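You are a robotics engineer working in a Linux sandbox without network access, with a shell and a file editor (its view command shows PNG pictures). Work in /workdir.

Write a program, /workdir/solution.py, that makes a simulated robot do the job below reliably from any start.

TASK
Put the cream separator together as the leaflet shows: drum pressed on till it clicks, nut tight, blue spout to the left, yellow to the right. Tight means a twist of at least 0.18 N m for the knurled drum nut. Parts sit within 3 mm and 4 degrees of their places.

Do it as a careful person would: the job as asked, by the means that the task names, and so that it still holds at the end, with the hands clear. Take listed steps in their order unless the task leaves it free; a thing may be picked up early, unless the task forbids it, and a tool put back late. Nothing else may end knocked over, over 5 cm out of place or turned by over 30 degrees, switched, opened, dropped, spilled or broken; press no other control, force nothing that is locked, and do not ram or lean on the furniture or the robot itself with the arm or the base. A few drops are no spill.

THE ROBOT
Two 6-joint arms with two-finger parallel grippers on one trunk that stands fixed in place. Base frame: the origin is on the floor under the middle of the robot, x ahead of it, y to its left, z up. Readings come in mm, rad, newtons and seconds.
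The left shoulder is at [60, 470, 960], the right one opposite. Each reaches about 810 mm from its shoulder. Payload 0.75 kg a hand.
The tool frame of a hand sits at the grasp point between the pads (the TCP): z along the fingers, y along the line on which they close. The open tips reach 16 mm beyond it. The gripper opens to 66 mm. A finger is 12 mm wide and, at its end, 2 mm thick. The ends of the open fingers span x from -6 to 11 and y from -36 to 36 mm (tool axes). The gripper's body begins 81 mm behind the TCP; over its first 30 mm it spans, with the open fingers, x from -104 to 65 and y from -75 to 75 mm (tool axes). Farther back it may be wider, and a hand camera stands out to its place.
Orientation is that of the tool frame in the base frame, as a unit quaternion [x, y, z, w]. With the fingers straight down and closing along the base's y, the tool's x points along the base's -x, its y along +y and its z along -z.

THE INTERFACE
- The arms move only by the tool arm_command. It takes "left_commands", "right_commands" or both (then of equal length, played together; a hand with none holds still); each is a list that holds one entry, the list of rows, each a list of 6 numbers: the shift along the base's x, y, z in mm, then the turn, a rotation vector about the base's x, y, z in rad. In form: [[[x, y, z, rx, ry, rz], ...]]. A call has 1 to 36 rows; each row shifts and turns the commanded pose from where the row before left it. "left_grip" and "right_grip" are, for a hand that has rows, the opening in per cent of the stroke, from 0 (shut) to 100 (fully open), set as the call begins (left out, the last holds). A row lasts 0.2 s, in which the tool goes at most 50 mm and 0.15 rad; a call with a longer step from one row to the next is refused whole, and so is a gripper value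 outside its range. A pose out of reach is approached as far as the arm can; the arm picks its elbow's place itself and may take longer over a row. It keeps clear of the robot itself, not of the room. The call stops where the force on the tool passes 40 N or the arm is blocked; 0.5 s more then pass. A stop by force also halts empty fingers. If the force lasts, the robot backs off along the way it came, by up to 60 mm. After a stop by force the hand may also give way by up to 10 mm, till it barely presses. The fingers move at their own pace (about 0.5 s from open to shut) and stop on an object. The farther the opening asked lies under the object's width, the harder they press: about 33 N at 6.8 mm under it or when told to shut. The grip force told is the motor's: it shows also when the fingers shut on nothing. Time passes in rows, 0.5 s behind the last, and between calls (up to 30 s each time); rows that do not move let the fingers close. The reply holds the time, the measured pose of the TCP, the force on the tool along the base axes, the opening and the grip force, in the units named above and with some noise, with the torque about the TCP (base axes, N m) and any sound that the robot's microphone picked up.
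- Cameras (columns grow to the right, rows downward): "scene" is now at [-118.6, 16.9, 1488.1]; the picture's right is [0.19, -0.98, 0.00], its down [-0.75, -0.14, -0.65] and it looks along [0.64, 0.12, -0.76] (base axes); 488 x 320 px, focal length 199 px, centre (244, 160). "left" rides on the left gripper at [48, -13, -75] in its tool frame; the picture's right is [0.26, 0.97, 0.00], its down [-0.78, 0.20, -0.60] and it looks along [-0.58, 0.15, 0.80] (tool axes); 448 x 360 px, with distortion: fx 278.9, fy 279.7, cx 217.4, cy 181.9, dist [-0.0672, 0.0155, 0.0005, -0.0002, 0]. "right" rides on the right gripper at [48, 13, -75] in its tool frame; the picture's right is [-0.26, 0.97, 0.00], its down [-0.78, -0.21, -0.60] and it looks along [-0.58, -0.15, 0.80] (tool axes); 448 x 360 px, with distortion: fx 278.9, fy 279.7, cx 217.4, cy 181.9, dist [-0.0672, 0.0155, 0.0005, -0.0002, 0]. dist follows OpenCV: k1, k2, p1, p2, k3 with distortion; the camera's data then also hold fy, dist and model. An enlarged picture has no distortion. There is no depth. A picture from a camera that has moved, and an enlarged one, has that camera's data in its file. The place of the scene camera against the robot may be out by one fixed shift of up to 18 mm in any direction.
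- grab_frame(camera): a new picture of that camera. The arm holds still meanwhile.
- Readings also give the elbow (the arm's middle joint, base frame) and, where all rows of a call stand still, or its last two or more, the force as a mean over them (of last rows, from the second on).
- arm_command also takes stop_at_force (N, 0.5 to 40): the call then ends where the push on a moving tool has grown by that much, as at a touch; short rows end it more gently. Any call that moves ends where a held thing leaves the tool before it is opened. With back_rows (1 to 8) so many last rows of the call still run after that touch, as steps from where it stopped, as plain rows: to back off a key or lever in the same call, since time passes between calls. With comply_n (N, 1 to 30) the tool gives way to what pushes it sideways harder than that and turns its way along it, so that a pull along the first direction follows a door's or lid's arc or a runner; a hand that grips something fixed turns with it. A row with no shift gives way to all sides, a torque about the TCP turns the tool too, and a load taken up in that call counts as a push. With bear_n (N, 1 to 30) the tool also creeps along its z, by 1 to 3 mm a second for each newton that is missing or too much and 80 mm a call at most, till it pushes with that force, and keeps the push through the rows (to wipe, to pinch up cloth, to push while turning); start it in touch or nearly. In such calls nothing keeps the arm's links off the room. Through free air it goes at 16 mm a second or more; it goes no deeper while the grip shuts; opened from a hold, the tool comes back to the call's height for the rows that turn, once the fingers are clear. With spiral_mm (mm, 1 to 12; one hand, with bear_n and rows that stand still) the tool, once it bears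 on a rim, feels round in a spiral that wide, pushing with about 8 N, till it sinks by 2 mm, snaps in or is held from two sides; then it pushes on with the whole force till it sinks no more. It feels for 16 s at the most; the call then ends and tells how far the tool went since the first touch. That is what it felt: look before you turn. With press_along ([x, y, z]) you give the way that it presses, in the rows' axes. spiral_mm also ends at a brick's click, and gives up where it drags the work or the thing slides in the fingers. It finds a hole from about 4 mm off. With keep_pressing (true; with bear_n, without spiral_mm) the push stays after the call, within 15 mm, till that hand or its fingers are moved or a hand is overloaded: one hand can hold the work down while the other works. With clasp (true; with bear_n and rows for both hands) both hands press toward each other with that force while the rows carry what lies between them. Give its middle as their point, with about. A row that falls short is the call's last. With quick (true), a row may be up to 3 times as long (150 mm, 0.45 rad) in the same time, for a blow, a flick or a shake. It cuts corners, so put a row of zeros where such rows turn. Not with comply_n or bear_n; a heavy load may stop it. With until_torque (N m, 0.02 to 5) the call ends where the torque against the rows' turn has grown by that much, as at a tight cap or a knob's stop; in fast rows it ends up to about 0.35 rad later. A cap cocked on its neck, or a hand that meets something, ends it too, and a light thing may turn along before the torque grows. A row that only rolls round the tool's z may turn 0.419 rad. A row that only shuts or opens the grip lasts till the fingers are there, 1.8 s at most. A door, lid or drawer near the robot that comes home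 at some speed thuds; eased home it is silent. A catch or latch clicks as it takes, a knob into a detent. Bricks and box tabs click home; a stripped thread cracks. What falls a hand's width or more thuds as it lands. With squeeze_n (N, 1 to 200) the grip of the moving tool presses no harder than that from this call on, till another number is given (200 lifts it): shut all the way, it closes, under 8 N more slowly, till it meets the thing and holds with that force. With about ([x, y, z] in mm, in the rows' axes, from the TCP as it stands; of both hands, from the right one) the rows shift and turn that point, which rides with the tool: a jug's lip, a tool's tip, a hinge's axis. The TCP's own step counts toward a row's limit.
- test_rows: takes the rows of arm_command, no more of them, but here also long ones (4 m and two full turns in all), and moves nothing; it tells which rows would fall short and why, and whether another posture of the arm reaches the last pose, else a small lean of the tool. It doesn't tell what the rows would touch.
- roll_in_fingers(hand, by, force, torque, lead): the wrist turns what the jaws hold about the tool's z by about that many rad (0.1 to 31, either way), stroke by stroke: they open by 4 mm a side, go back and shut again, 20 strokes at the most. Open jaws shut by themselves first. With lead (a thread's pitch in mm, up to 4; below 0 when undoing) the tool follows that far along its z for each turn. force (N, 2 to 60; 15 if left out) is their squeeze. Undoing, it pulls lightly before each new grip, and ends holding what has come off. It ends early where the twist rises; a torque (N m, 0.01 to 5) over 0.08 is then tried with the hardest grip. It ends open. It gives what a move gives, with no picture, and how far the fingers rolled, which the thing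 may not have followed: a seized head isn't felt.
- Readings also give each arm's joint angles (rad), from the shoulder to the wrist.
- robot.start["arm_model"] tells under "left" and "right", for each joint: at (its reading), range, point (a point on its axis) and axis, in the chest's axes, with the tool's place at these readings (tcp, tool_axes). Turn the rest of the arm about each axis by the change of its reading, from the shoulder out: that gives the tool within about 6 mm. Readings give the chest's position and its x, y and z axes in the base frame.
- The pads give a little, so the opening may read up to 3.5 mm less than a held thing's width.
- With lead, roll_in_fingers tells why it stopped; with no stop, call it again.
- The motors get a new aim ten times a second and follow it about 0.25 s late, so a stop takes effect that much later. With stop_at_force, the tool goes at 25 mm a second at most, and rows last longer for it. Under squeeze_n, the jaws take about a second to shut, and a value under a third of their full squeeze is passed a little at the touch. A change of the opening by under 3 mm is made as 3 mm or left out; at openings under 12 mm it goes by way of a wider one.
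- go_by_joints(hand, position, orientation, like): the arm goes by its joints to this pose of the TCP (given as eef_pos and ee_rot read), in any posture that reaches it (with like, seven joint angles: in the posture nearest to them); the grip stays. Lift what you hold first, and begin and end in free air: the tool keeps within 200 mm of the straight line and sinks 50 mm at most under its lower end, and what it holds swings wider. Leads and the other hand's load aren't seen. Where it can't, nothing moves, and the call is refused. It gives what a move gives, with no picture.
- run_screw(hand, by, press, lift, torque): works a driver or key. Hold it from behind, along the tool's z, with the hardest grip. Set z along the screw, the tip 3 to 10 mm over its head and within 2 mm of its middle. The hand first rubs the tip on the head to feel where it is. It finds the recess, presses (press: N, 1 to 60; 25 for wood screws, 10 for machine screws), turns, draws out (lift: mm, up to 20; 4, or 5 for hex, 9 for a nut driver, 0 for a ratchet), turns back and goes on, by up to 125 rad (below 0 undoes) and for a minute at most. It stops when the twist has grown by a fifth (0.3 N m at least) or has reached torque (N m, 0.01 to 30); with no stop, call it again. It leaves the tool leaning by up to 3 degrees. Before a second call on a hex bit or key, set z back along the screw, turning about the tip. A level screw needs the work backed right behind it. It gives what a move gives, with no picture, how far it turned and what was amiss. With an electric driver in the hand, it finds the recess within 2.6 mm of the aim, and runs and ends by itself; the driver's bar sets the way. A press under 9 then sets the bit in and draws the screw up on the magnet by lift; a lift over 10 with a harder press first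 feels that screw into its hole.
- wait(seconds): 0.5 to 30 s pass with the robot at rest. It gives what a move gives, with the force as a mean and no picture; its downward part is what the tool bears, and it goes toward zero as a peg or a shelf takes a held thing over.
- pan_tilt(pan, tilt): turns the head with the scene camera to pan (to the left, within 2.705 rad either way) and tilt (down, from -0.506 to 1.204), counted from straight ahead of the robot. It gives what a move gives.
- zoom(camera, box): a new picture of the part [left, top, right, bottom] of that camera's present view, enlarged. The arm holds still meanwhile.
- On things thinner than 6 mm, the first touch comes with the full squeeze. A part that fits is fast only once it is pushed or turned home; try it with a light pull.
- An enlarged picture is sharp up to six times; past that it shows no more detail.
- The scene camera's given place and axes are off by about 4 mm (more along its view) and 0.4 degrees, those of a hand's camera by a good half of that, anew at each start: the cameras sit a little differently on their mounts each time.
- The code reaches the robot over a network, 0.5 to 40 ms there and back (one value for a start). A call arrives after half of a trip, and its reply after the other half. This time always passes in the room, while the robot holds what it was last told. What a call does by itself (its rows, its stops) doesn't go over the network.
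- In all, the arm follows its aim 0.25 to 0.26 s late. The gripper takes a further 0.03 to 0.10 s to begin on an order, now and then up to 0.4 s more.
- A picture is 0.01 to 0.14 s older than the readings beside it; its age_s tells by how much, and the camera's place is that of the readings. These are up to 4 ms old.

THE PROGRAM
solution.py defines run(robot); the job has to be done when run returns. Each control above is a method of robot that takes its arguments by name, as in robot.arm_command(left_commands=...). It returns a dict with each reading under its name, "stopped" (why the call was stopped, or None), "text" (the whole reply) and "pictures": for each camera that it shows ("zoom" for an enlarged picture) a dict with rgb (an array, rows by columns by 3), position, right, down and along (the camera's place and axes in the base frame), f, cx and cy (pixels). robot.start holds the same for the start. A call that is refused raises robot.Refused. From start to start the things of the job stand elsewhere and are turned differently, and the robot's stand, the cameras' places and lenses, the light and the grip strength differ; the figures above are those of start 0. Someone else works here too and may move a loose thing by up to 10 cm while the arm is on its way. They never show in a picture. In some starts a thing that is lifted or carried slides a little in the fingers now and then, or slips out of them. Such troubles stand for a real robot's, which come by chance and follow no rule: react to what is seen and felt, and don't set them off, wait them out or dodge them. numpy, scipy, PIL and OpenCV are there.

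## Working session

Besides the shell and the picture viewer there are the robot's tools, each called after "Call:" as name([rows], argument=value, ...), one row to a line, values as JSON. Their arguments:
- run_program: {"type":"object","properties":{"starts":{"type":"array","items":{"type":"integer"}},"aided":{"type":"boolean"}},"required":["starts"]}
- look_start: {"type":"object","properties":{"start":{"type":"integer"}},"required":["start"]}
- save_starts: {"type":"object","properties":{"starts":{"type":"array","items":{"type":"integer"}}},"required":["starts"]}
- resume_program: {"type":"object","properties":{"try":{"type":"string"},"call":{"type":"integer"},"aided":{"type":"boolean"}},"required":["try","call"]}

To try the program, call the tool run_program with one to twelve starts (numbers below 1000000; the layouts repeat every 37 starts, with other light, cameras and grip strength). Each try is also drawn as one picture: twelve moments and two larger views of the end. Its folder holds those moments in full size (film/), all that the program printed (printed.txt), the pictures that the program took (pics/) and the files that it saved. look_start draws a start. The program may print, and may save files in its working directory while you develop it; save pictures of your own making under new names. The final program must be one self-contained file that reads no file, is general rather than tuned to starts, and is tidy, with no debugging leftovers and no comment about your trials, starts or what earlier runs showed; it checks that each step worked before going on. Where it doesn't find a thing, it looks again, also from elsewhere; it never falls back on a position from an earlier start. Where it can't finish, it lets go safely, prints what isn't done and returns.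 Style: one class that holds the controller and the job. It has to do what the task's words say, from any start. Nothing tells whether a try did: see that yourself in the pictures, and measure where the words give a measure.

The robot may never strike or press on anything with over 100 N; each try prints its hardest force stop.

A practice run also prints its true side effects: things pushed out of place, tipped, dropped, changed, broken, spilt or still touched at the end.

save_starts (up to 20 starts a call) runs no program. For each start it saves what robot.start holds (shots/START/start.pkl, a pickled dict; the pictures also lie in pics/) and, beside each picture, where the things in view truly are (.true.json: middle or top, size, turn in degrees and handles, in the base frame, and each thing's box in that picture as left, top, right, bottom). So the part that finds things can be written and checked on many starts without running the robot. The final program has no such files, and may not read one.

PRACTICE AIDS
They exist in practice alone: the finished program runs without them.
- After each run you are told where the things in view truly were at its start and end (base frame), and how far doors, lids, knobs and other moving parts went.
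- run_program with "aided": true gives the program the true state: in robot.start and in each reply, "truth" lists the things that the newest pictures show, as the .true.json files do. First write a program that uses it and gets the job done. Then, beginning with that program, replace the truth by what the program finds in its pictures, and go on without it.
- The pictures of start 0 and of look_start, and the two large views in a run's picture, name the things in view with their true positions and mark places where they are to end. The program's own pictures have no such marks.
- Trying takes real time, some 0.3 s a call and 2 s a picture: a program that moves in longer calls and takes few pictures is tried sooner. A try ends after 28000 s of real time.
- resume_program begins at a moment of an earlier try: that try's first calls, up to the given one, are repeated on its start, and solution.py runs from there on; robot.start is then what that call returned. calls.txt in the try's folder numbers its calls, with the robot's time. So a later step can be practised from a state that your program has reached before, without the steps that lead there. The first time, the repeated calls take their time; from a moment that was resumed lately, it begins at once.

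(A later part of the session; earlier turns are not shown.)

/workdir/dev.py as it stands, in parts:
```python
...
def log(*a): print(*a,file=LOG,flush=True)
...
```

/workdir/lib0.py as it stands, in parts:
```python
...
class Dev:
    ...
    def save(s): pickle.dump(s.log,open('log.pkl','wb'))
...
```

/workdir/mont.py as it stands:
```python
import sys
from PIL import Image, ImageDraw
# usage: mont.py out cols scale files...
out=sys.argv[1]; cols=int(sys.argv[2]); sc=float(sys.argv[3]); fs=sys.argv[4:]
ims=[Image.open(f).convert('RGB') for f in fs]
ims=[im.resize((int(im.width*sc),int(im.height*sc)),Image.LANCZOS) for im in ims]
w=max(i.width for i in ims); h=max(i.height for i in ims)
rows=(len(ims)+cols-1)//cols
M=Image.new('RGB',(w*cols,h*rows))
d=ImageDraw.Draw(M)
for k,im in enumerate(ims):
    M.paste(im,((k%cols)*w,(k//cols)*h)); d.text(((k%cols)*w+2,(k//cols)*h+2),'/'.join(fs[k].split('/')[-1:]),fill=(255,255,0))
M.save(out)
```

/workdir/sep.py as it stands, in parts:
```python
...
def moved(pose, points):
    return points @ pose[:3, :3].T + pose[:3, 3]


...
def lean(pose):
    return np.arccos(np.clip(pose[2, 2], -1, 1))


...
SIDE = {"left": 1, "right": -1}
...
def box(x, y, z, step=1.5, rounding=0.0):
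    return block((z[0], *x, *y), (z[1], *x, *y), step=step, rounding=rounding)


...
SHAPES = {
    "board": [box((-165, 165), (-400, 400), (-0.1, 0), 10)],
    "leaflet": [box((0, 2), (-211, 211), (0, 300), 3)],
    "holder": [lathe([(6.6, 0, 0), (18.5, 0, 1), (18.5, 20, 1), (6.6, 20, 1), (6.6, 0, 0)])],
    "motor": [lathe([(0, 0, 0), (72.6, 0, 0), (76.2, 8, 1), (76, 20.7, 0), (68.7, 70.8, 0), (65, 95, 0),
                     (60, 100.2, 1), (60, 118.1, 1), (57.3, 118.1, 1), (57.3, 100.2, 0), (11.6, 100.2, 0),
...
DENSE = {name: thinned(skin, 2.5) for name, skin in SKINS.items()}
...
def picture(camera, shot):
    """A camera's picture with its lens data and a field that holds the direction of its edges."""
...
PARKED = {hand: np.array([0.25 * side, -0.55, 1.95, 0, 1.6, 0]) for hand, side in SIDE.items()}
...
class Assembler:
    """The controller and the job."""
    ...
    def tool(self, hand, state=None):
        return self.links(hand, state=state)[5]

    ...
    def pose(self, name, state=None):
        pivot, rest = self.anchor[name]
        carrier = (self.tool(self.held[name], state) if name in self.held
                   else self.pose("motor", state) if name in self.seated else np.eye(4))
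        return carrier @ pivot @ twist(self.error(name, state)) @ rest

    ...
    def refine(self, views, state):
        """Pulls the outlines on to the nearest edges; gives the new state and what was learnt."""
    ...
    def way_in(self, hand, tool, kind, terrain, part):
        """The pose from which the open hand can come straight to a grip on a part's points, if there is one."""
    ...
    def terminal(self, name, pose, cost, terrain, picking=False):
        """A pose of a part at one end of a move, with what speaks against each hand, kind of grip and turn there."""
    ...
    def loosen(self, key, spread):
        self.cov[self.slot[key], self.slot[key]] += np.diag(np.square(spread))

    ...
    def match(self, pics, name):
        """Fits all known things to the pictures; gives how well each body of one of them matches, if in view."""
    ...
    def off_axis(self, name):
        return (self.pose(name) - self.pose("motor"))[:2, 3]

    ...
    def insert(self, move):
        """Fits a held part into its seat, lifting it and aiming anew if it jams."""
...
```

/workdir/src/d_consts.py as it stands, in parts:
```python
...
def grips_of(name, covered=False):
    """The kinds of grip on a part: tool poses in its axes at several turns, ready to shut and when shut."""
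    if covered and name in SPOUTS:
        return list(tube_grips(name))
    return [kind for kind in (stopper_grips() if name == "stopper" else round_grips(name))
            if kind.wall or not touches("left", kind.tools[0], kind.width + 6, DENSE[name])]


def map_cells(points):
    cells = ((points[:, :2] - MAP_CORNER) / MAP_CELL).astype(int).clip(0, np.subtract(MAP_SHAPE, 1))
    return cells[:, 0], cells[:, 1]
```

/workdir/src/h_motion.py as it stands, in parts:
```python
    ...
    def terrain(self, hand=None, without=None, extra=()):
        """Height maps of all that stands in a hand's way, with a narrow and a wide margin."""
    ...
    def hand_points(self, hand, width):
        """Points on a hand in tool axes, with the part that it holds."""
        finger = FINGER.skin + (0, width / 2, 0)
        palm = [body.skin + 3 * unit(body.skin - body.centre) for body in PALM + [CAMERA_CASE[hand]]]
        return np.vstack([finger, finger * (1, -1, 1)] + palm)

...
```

```bash
cd /workdir && grep -B14 -A6 "89 TAKE False" runs/041_start69/log.txt | cut -c1-170;  grep -B42 -A12 "837 ALIGN False" runs/041_start69/log.txt | sed -e 's/ S:.* (/ (/' | cut -c1-150
```

```text
TRANSFER drum True [0.16 0.67 0.06 0.  ]
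TRUE drum [ -0.    0.  106.5] yaw -46.0 tilt 0 foot [106. 175.] motor [515.0, 25.0, 820.0] -90.0
PLAN cone left w22 tilt 30->30 final True cost 0.8 0.0s
CHECKPOINT con78 call 79
  80 drive r 3 miss [0.5 -0.6 1.2|-0.1 0.0 0.1] F [ 3 -1  3] w65.9 
  81 grip l 40 -> 39.7 f0.1
  82 drive l 6 miss [2.6 -1.6 1.7|-0.2 -0.2 -0.1] F [ 4 -5 -2] w39.7 
 0083 match cone q0.91 L:con91/233 (-165.7 -37.1 0.1 tilt 0.0 0.2) err[-0.7 -0.   0.1] tt0
  84 drive l 4 miss [0.1 0.2 1.8|-0.2 -0.3 0.0] F [-3  4  1] w39.7 
 0085 match cone q0.92 L:con92/256 (-165.4 -37.0 0.1 tilt 0.0 0.2) err[-0.4  0.1  0.1] tt0
  86 drive l 3 miss [1.8 -1.0 1.5|-0.1 -0.0 0.3] F [-2  4  2] w39.7 
 0087 match cone q0.92 L:con92/259 (-165.0 -37.0 0.2 tilt -0.0 0.2) err[0.  0.  0.2] tt0
  88 drive l 1 miss [-0.2 -0.4 -0.3|-0.2 -0.1 0.2] F [ 2 -3  0] w39.7 
  89 grip l 0 -> 27.5 f2.6
 89 TAKE False
  90 grip l 40 -> 39.7 f0.0
  91 drive l 6 miss [-0.1 -1.4 -0.5|0.1 -0.3 -0.3] F [ 3 -5 -3] w39.7 
 0096 match cone q0.22 S:con20/65 L: R: S:con25/48 R: (-0.1 0.0 122.0 tilt 0.0 0.0) err[164.9  37.  122. ] tt0
 0096b match cone q0.47 S:con48/64 L: R: S:con46/48 R: (-3.4 -2.3 123.2 tilt -1.8 -1.4) err[161.1  34.3 123.2] tt0
 0096bb match cone q0.20 S:con23/63 L: R: S:con17/48 R: (-0.2 0.0 122.0 tilt 0.0 0.0) err[164.8  37.  122. ] tt0
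TRANSFER cone False 
  780 drive l 2 miss [-2.7 0.1 -8.6|0.2 0.9 -0.2] F [ 1  0 -6] w1.9 
 0781 match bowl q0.80 L:bow80/78 (111.6 265.9 5.7 tilt 1.1 -0.1) err[-0.7 -0.2 -0.3] tt1
  782 drive l 30 miss [-1.4 -1.4 -5.4|0.9 0.6 -0.5] F [10 -8  0] w1.9 
  783 drive r 3 miss [0.6 -2.7 1.5|0.0 -0.4 -0.1] F [-7 -4 -1] w64.5 
  784 drive l 1 miss [-0.5 0.2 -2.8|0.6 0.6 -0.0] F [ 8 -7  0] w1.9 
  785 drive l 1 miss [0.5 0.6 -2.6|0.5 0.6 0.1] F [ 5 -5 -1] w1.9 
  786 drive l 1 miss [0.6 0.4 -2.6|0.2 0.1 0.0] F [ 8 -7  0] w1.9 
  787 drive l 1 miss [0.4 0.2 1.7|-0.3 -0.3 -0.1] F [ 8 -6 -2] w1.9 
 0792 match bowl q0.73 (-0.0 -0.2 212.5 tilt -0.1 0.1) err[-0.1 -0.1  0.5] tt0
  793 drive l 2 miss [-0.5 -1.2 0.3|-0.1 -0.0 0.0] F [0 1 4] w1.9 {'push': 2, 'learn': False}
 0798 match bowl q0.74 (-0.9 -1.7 200.9 tilt -0.1 0.4) err[0.1 0.6 0.9] tt0
  799 drive l 1 miss [-1.5 0.2 0.6|0.1 0.3 0.0] F [-2  2 -2] w1.9 {'learn': False}
  800 drive l 1 miss [-1.0 1.4 0.9|0.0 0.3 0.0] F [-4  2 -3] w1.9 
  801 drive l 1 miss [-0.4 0.4 0.9|-0.1 0.0 -0.0] F [-3  3 -4] w1.9 
  802 grip l 30 -> 30.0 f0.0
  803 drive l 6 miss [0.3 -0.0 3.4|-0.7 -0.3 0.2] F [-1  0 -3] w30.0 
 0808 match bowl q0.76 (-0.3 0.4 200.6 tilt -0.0 0.0) err[-0.3  0.5  0.6] tt0
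TRANSFER bowl True [0.34 0.56 0.04 0.  ]
TRUE bowl [  0.   0. 200.] yaw -93.0 tilt 0 foot [200. 284.] motor [515.0, 27.0, 820.0] -90.0
PLAN stopper left w44 tilt 55->55 final True cost 3.0 0.3s
CHECKPOINT sto814 call 815
  816 drive r 3 miss [-0.0 0.0 1.6|-0.2 0.0 -0.1] F [ 2 -1  2] w64.5 
  817 grip l 64 -> 64.0 f0.1
  818 drive l 24 miss [0.4 2.2 2.8|0.1 -0.7 0.8] F [-7  1  1] w64.0 
 0819 match stopper q0.92/0.54 L:sto92/26,sto54/78 (90.8 125.0 -0.2 tilt -0.0 -0.1 yaw 13.4) err[-0.2 -0.  -0.1] tt0
 0819b match stopper q0.86/0.65 L:sto86/26,sto65/78 (89.6 127.0 -0.6 tilt 0.9 -0.4 yaw 10.9) err[-0.5  1.7 -0.5] tt0
  820 drive l 5 miss [0.1 1.9 3.2|0.3 -0.4 0.7] F [-8  2  1] w64.0 
 0821 match stopper q0.91/0.51 L:sto91/26,sto51/70 (90.8 125.4 -0.3 tilt 0.1 -0.0 yaw 13.4) err[-0.1  0.4 -0.2] tt0
 0821b match stopper q0.95/0.65 L:sto95/27,sto65/68 (89.5 129.3 -1.0 tilt 1.0 -2.9 yaw 9.5) err[-0.6  1.6 -1. ] tt0
  822 drive l 4 miss [-1.1 0.8 2.2|0.1 -0.3 0.2] F [-8  3  1] w64.0 
 0823 match stopper q0.97/0.80 L:sto97/29,sto80/82 (89.0 131.5 -0.9 tilt 1.3 -3.8 yaw 9.2) err[-0.7  3.  -0.9] tt0
  824 drive l 1 miss [0.2 0.5 0.2|0.1 -0.0 0.5] F [-9  3  2] w64.0 
  825 grip l 0 -> 43.2 f33.0
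  826 drive l 2 miss [0.9 0.4 -0.2|0.2 -0.3 0.3] F [ 2 -1 -3] w43.2 
 0827 match stopper q0.97/0.87 L:sto97/30,sto87/50 (89.3 133.7 13.3 tilt 1.3 -5.1 yaw 10.0) err[-1.5  4.  -0.9] tt0
  828 drive l 45 miss [-1.7 0.5 0.1|-0.2 0.1 0.8] F [-7  9 -4] w43.2 
  829 drive r 3 miss [0.0 0.1 -1.6|0.1 0.1 -0.2] F [-6 -5 -5] w64.5 
  830 drive l 1 miss [0.5 0.8 1.1|-0.1 0.3 0.5] F [ 6 -9  3] w43.2 
  831 drive l 1 miss [-0.6 0.7 1.8|-0.1 0.1 0.6] F [ 4 -5  1] w43.2 
  832 drive l 1 miss [-0.7 -0.1 1.5|-0.2 0.0 0.2] F [  6 -10   3] w43.2 
 0837 match stopper q0.35/0.81 (4.9 0.7 232.6 tilt -2.5 -0.1 yaw 91.1) err[ 0.6  0.7 -1.4] tt5
 0837b match stopper q0.60/0.59 (6.8 1.5 232.7 tilt -4.8 -0.5 yaw 86.4) err[ 0.5  1.1 -1.4] tt5
 837 ALIGN False
 837 INSERT False
  838 drive l 45 miss [-0.4 3.7 1.0|0.5 0.0 0.8] F [-9  3  0] w43.2 
  839 drive l 3 miss [-0.7 3.6 -0.3|0.7 0.0 0.7] F [-6  3  6] w43.2 {'push': 3, 'learn': False}
  840 drive l 1 miss [0.2 -0.3 0.0|0.0 -0.2 0.4] F [ 8 -3  0] w43.2 {'learn': False}
 840 PUT_BACK None
  841 grip l 64 -> 64.0 f0.0
  842 drive l 6 miss [0.3 2.0 -1.0|0.3 -0.1 0.5] F [10 -2 -2] w64.0 
 0845 match stopper q0.65/0.50 (89.1 132.4 -0.6 tilt 0.4 -0.1 yaw 10.6) err[ 0.4  0.3 -0.5] tt0
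 0845b match stopper q0.51/0.19 (86.8 142.1 -0.9 tilt 1.4 -3.9 yaw 9.4) err[-1.   6.6 -1. ] tt0
TRANSFER stopper False 
TRUE stopper [ 89.  132.   -0.1] yaw 13.0 tilt 0 foot [  0. 104.] motor [515.0, 27.0, 820.0] -90.0
PLAN stopper left w44 tilt 65->65 final True cost 3.8 0.4s
```

```bash
cd /workdir && cat > t25.py <<'EOF'
import sys,pickle; sys.path.insert(0,'/workdir')
from dev import *
def load(f):
    pre,pics,name=pickle.load(open(f,'rb')); d=pickle.loads(pre); a=Assembler.__new__(Assembler); vars(a).update(d); return a
if __name__=='__main__':
    a=load('runs/041_start66/ov/0813.pkl'); print(list(a.anchor), a.seated, a.pose('motor')[:3,3], a.pose('board')[:3,3])
    P=a.pose('stopper'); print(P, moved(P,np.array([[0,0,0],[0,0,96],[22,0,96],[-22,0,96]])))
    a.q={h:PARKED[h] for h in SIDE}
    t=a.terrain(without='stopper'); st=a.terminal('stopper',P,0,t,True); kinds=grips_of('stopper')
    print(np.isfinite(st.costs).sum((1,2)))
    idx=np.argsort(st.costs.ravel())[:400]; n=0
    for i in idx:
        h,k,tn=np.unravel_index(i,st.costs.shape)
        if not np.isfinite(st.costs[h,k,tn]): break
        hand=list(SIDE)[h]; tool=st.tools[k,tn]; there=moved(tool,a.hand_points(hand,kinds[k].opening)); c=there[:,2]-t.narrow[map_cells(there)]
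        ok=a.way_in(hand,tool,kinds[k],t,moved(P,DENSE['stopper'])) is not None
        if n<25 or ok: print(hand,'%.1f'%st.costs[h,k,tn],'w',kinds[k].width,'tilt %.0f'%np.degrees(np.arccos(-tool[2,2])),'clear %.1f'%c.min(),there[c.argmin()].round(),ok)
        n+=1
EOF
OMP_NUM_THREADS=1 python t25.py | head -70
```

```text
['motor', 'board', 'holder', 'leaflet', 'drum', 'cone', 'cover', 'nut', 'blue spout', 'yellow spout', 'chamber', 'float', 'bowl', 'stopper'] ['drum', 'cone', 'cover', 'nut', 'blue spout', 'yellow spout', 'chamber', 'float', 'bowl'] [483.02 -74.53 758.  ] [431.56 -73.33 758.  ]
[[ -0.31   0.05   0.95 603.91]
 [  0.95   0.02   0.31 121.45]
 [ -0.01   1.    -0.05 757.84]
 [  0.     0.     0.     1.  ]] [[603.91 121.45 757.84]
 [695.01 151.31 752.9 ]
 [688.16 172.21 752.77]
 [701.87 130.4  753.04]]
[74  0]
left 2.6 w 9 tilt 35 clear -11.2 [649. 145. 740.] False
left 2.6 w 9 tilt 32 clear -10.9 [648. 145. 740.] False
left 2.6 w 9 tilt 35 clear -12.1 [666. 151. 739.] False
left 2.7 w 9 tilt 45 clear -12.3 [648. 141. 739.] False
left 2.7 w 9 tilt 46 clear -13.5 [666. 146. 737.] False
left 2.8 w 9 tilt 46 clear -12.6 [649. 141. 738.] False
left 3.0 w 9 tilt 39 clear -12.2 [667. 151. 739.] False
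left 3.0 w 9 tilt 32 clear -7.1 [646. 146. 744.] False
left 3.1 w 9 tilt 31 clear -5.8 [628. 141. 745.] False
left 3.1 w 9 tilt 35 clear -7.5 [647. 146. 743.] False
left 3.1 w 9 tilt 35 clear -8.5 [664. 152. 743.] False
left 3.1 w 9 tilt 45 clear -9.1 [646. 143. 742.] False
left 3.1 w 9 tilt 45 clear -8.2 [629. 138. 743.] False
left 3.2 w 9 tilt 39 clear -11.3 [650. 145. 740.] False
left 3.2 w 9 tilt 45 clear -11.4 [638. 138. 740.] False
left 3.2 w 9 tilt 46 clear -10.4 [664. 149. 741.] False
left 3.2 w 9 tilt 37 clear -8.6 [650. 149. 742.] False
left 3.3 w 9 tilt 45 clear -8.3 [637. 141. 743.] False
left 3.3 w 9 tilt 46 clear -9.5 [647. 143. 741.] False
left 3.4 w 9 tilt 31 clear -8.6 [649. 149. 742.] False
left 3.5 w 9 tilt 48 clear -13.8 [667. 146. 737.] False
left 3.5 w 9 tilt 39 clear -8.8 [665. 152. 742.] False
left 3.6 w 9 tilt 60 clear -31.0 [596. 234. 728.] False
left 3.6 w 9 tilt 31 clear -4.8 [647. 149. 746.] False
left 3.7 w 9 tilt 39 clear -7.8 [647. 147. 743.] False
```

```bash
cd /workdir && python mont.py v/m.png 3 1 runs/041_start69/ov/0821_left.jpg runs/041_start69/ov/0821b_left.jpg runs/041_start69/ov/0823_left.jpg runs/041_start65/ov/0945_right.jpg runs/041_start65/ov/0945b_right.jpg runs/041_start65/ov/0951_right.jpg; python - <<'EOF'
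from PIL import Image
im=Image.open('/workdir/v/m.png'); print(im.size); im.thumbnail((2000,2000)); im.save('/workdir/v/m.png')
EOF
```

```text
(2688, 1440)
```

View /workdir/v/m.png

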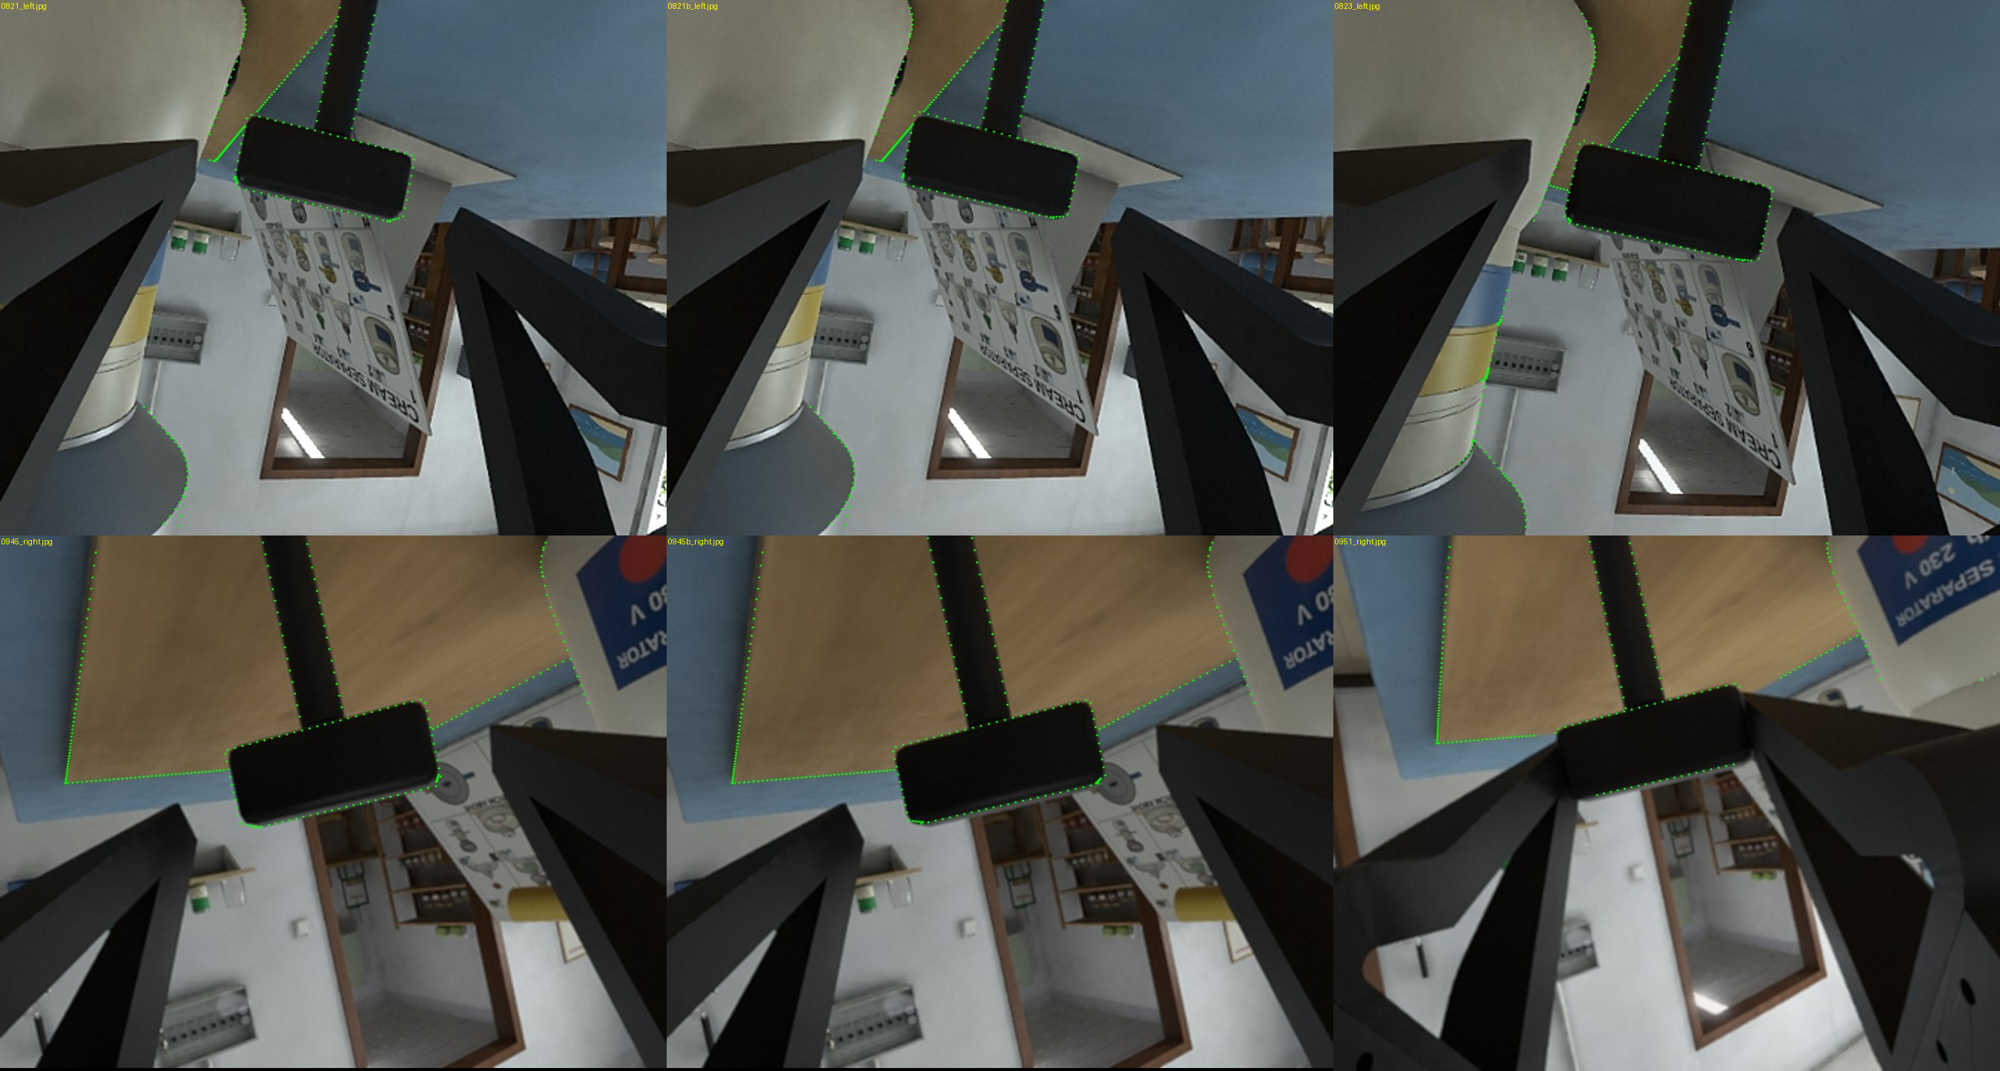

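```bash
cd /workdir && cat > t26.py <<'EOF'
import sys,pickle,glob,re; sys.path.insert(0,'/workdir')
from dev import *
import sep
def mkpic(d):
    g=d['given']; p=picture(d['camera'],dict(position=g[:3,3],right=g[:3,0],down=g[:3,1],along=g[:3,2],rgb=d['rgb'],dist=d['bend'],f=d['focal'][0],fy=d['focal'][1],cx=d['centre'][0]+.5,cy=d['centre'][1]+.5)); return p
cases=[]
for run in sorted(glob.glob('runs/0[34][01568]_start*')):
    if not os.path.exists(run+'/log.txt'): continue
    for l in open(run+'/log.txt'):
        m=re.match(r' (\d+) match stopper q\S+ ([LR]:\S+) \(',l)
        if m and 'tt0' in l and os.path.exists(f'{run}/ov/{m[1]}.pkl'):
            pre,pics,name=pickle.load(open(f'{run}/ov/{m[1]}.pkl','rb')); d=pickle.loads(pre); a=Assembler.__new__(Assembler); vars(a).update(d)
            if 'stopper' in a.held or lean(a.pose('stopper'))>0.01 or abs(a.pose('stopper')[2,3]-758)>1.5 and abs(a.pose('stopper')[2,3]-750)>1.5: continue
            cases.append((pre,mkpic(pics[0]),run,m[1]))
print(len(cases)); cases=cases[::max(1,len(cases)//36)]
def ev(p):
    a_,b_,z0,z1,r,rs=p
    SHAPES['stopper'][1]=box((-a_,a_),(-b_,b_),(z0,z1),4,rounding=r)
    SHAPES['stopper'][0].profile[5:7,0]=rs
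    out=[]
    for pre,pic,run,n in cases:
        a=Assembler.__new__(Assembler); vars(a).update(pickle.loads(pre)); a.loosen('stopper',(1,1,.3,0,0,.03))
        views=a.views([pic],['stopper'],a.state)
        if len(views)==2:
            st,_=a.refine(views,a.state); st,_=a.refine(views,st); out.append([v.quality for v in views])
    return np.mean(out,0)
p=np.array([22,5.8,87,104.2,2.5,4.7]); best=ev(p); print(p,best)
for step in (0.4,0.2,0.1):
  for it in range(2):
    for k in range(6):
        for s in (1,-1):
            q=p.copy(); q[k]+=s*step*(2 if k==4 else .4 if k==5 else 1); e=ev(q)
            if e.sum()>best.sum()+0.001: p,best=q,e; print(p,best,flush=True); break
EOF
OMP_NUM_THREADS=1 timeout 560 python t26.py
```

```text
79
[ 22.    5.8  87.  104.2   2.5   4.7] [0.86 0.64]
[ 21.6   5.8  87.  104.2   2.5   4.7] [0.87 0.71]
[ 21.6    5.8   87.   104.2    2.5    4.86] [0.91 0.71]
[ 21.6    5.8   86.8  104.2    2.5    4.86] [0.91 0.71]
[ 21.8    5.8   86.8  104.2    2.5    4.86] [0.92 0.71]
```

```bash
cd /workdir && cat > t27.py <<'EOF'
from t25 import *
import glob
run,lo,hi=sys.argv[1],int(sys.argv[2]),int(sys.argv[3])
for f in sorted(glob.glob(f'runs/{run}/ov/*.pkl')):
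    n=os.path.basename(f)[:-4]
    if n.isdigit() and lo<=int(n)<=hi:
        a=load(f); ns=[k for k in STACK if k in a.seated]
        print('before',n,*[f"{k[:3]}{a.off_axis(k).round(1)}"+('' if k in ROUND else '%.1f'%np.degrees(yaw(a.pose(k)))) for k in ns],'motor',a.pose('motor')[:2,3].round(1))
EOF
OMP_NUM_THREADS=1 python t27.py 041_start65 950 1160; grep -E "^ (1014|1034|1045|1056|1067|1073|1086) match" runs/041_start65/log.txt | cut -c1-260
```

```text
before 0951 blu[0.1 0.3]179.5 yel[-0.   0.1]-0.0 cha[-0.6 -0.2] flo[-0.3  0.3] bow[-0.2 -0.1] motor [559.9 -73.3]
before 0959 blu[0.1 0.3]179.5 yel[-0.   0.1]-0.0 cha[-0.6 -0.2] flo[-0.3  0.3] bow[-0.2 -0.1] motor [559.9 -73.3]
before 0966 blu[-0.   0.1]179.5 yel[-0.6  0.1]-0.0 cha[-2.   0.1] flo[-1.7  0.6] bow[-1.6  0.2] motor [559.8 -73.3]
before 0972 blu[ 0.2 -0.2]179.5 yel[-0.2  0.1]-0.0 cha[-2.3  0.3] flo[-2.   0.8] bow[-1.9  0.4] motor [559.8 -73.3]
before 0978 blu[ 0.4 -0.2]179.5 yel[0.1 0.2]0.1 cha[-2.2  1.1] flo[-1.9  1.7] bow[-1.9  1.2] motor [559.9 -73.2]
before 0984 blu[ 0.1 -0.2]179.5 yel[-0.1  0.2]0.1 cha[-2.4  1.4] flo[-2.1  1.9] bow[-2.1  1.5] motor [560.1 -73.2]
before 0990 blu[ 0.3 -0.4]179.5 yel[-0.1 -0.3]0.4 cha[-2.3  1.3] flo[-2.   1.8] bow[-1.9  1.4] motor [560.  -73.2]
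before 0996 blu[ 0.3 -0.6]179.6 yel[ 0.2 -0.5]0.4 cha[-2.1  1.3] flo[-3.   2.8] bow[-4.2  3.4] motor [560.  -73.2]
before 1002 blu[ 0.2 -0.8]179.6 yel[ 0.2 -0.7]0.8 cha[-2.1  1.1] flo[-3.6  3. ] bow[-5.4  3.9] motor [560.  -73.2]
before 1014 blu[ 0.1 -0.8]179.6 yel[ 0.1 -0.7]1.3 cha[-2.1  1.1] flo[-4.3  3.2] bow[-6.7  4.2] motor [560.1 -73.3]
before 1023 blu[ 0.  -0.7]179.7 yel[ 0.2 -0.7]1.5 cha[-1.3  1.3] flo[-3.6  3.4] bow[-6.1  4.6] motor [560.1 -73.3]
before 1034 blu[ 0.2 -0.7]179.7 yel[ 0.2 -0.7]1.6 cha[-0.6  0.7] flo[-2.8  3. ] bow[-5.4  4.3] motor [560.3 -73.3]
before 1045 blu[ 1.8 -1.3]179.6 yel[ 2.2 -1.2]1.8 cha[ 2.7 -0.5] flo[0.5 2.2] bow[-2.2  3.9] motor [560.6 -73.4]
before 1056 blu[ 2.1 -1.5]179.6 yel[ 2.9 -1.7]1.7 cha[ 2.8 -1.8] flo[0.5 0.9] bow[-2.1  2.7] motor [560.5 -73.3]
before 1067 blu[ 1.7 -2. ]179.7 yel[ 2.3 -2.3]1.6 cha[ 2.4 -3.8] flo[ 0.1 -1.1] bow[-2.5  0.6] motor [560.1 -73.4]
before 1073 blu[ 2.1 -2. ]179.6 yel[ 2.8 -2.2]1.3 cha[ 2.9 -3.8] flo[ 0.7 -1.1] bow[-1.9  0.7] motor [560.2 -73.5]
before 1086 blu[ 2.3 -1.9]179.5 yel[ 3. -2.]1.0 cha[ 3.1 -3.6] flo[ 1.6 -1.2] bow[-0.4  0.3] motor [560.2 -73.5]
before 1096 blu[ 1.4 -2.3]179.4 yel[ 1.8 -2.6]1.0 cha[ 1.4 -4.3] flo[ 1.8 -4.2] bow[ 1.7 -5.1] motor [559.9 -73.5]
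before 1098 blu[ 1.4 -2.3]179.4 yel[ 1.8 -2.6]1.0 cha[ 1.4 -4.3] flo[ 1.8 -4.2] bow[ 1.7 -5.1] motor [559.9 -73.5]
before 1100 blu[ 1.4 -2.3]179.4 yel[ 1.8 -2.6]1.0 cha[ 1.4 -4.3] flo[ 1.8 -4.2] bow[ 1.7 -5.1] motor [559.9 -73.5]
before 1107 blu[ 1.4 -2.3]179.4 yel[ 1.8 -2.6]1.0 cha[ 1.4 -4.3] flo[ 1.8 -4.2] bow[ 1.7 -5.1] motor [559.9 -73.5]
before 1119 blu[ 1.4 -2.3]179.4 yel[ 1.8 -2.6]1.0 cha[ 1.4 -4.3] flo[ 1.8 -4.2] bow[ 1.7 -5.1] motor [559.9 -73.5]
before 1127 blu[ 1.  -2.3]179.4 yel[ 1.1 -2.5]1.0 cha[ 0.3 -4.1] flo[ 0.7 -4.1] bow[ 0.6 -4.9] motor [559.9 -73.5]
before 1135 blu[ 1.  -2.3]179.4 yel[ 1.  -2.5]1.0 cha[ 0.2 -4.2] flo[ 0.6 -4.1] bow[ 0.5 -5. ] motor [559.9 -73.5]
before 1141 blu[ 1.  -2.3]179.4 yel[ 0.9 -2.5]1.0 cha[ 0.1 -4.1] flo[ 0.5 -4. ] bow[ 0.4 -4.9] motor [559.9 -73.6]
before 1147 blu[ 1.  -2.3]179.3 yel[ 1.  -2.5]1.0 cha[ 0.1 -4.1] flo[ 0.5 -4. ] bow[ 0.4 -4.9] motor [559.9 -73.6]
before 1153 blu[ 0.4 -2.1]179.0 yel[ 0.3 -2.2]1.4 cha[-0.  -3.5] flo[-0.2 -3.2] bow[-0.7 -3.8] motor [559.9 -73.5]
 1014 match stopper q0.88/0.89 S:blu27,yel33,bow46 L:bow4,sto81/54 R:bow12,sto95/32,sto89/44 S:blu23 L:mot41,bow17,sto91/25 (-1.5 2.5 210.1 tilt -0.0 -0.2 yaw 90.1) err[0.5 0.3 0.2] tt1
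 1034 match stopper q0.88/0.91 S:blu28,yel38,yel34,bow37 L:bow12,sto86/60 R:bow12,sto95/32,sto91/45 S:blu27 L:bow16,sto85/26 (2.9 0.3 210.5 tilt 0.4 -0.1 yaw 90.2) err[ 0.2 -0.8 -0.4] tt0
 1045 match stopper q0.79/0.90 S:blu31,yel33,bow33 L:bow12,sto74/56 R:bow13,sto93/32,sto90/44 S:blu24,bow30 L:bow21,sto71/25 (2.7 -0.9 210.7 tilt 0.4 -0.4 yaw 90.2) err[ 0.1 -0.3 -0.2] tt0
 1056 match stopper q0.63/0.91 S:blu24,yel29,bow26 L:bow15,sto49/54 R:bow40,sto93/32,sto91/44 S:blu21,yel47,bow27 L:mot38,bow26,sto56/25 (3.4 -4.8 209.0 tilt 1.1 -0.1 yaw 89.9) err[0.4 0.1 0.1] tt1
 1067 match stopper q0.69/0.89 S:blu19,yel28,bow21 L:bow16,sto56/49 R:bow38,sto94/31,sto89/46 S:blu16,yel46,bow24 L:mot42,bow28,sto62/22 (4.0 -4.6 209.0 tilt 0.4 -0.0 yaw 90.1) err[0.3 0.3 0.1] tt1
 1073 match stopper q0.67/0.89 S:blu23,yel26,bow22 L:bow21,sto57/49 R:bow46,sto91/31,sto89/44 S:blu17,yel39,bow22 L:mot41,bow28,sto57/23 (4.8 -4.9 208.4 tilt 0.7 -0.3 yaw 90.0) err[ 0.4 -0.2 -0.6] tt2
 1086 match stopper q0.83/0.72 S:blu26 L:sto75/41,sto80/69 R:sto94/35,sto75/76 S:blu19 L:mot39,sto80/19,sto39/24 (1.4 -5.9 208.2 tilt 1.8 0.3 yaw 89.9) err[ 1.1 -0.7  0.3] tt1
```

```bash
cd /workdir; ls; wc -l src/*.py sep.py; df -h . | tail -1; nproc
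```

```text
__pycache__
build.py
bundle.pkl
collect.py
dev.py
ed.py
ev.sh
fit0.py
fit1.py
fr4.py
full.py
jl.py
kin.py
lg.sh
lib0.py
mont.py
mosaic.py
nutlog.py
off.py
old
pics
runs
sep.py
sf.py
shapes0.py
shots
solution.py
src
start0
t1.py
t10.py
t11.py
t12.py
t13.py
t14.py
t15.py
t16.py
t17.py
t18.py
t19.py
t2.py
t20.py
t21.py
t22.py
t23.py
t24.py
t25.py
t26.py
t27.py
t3.py
t4.py
t5.py
t6.py
t6b.py
t7.py
t8.py
t9.py
tab2.py
tq.py
trk.py
v
   143 src/a_head.py
   170 src/b_shapes.py
   101 src/c_pictures.py
   121 src/d_consts.py
   112 src/e_state.py
   110 src/f_fit.py
   147 src/g_find.py
   154 src/h_motion.py
   124 src/i_plan.py
   230 src/j_look.py
   448 src/k_job.py
  1860 sep.py
  3720 total
/dev/vda        252G   21G   61G  26% /
2
```

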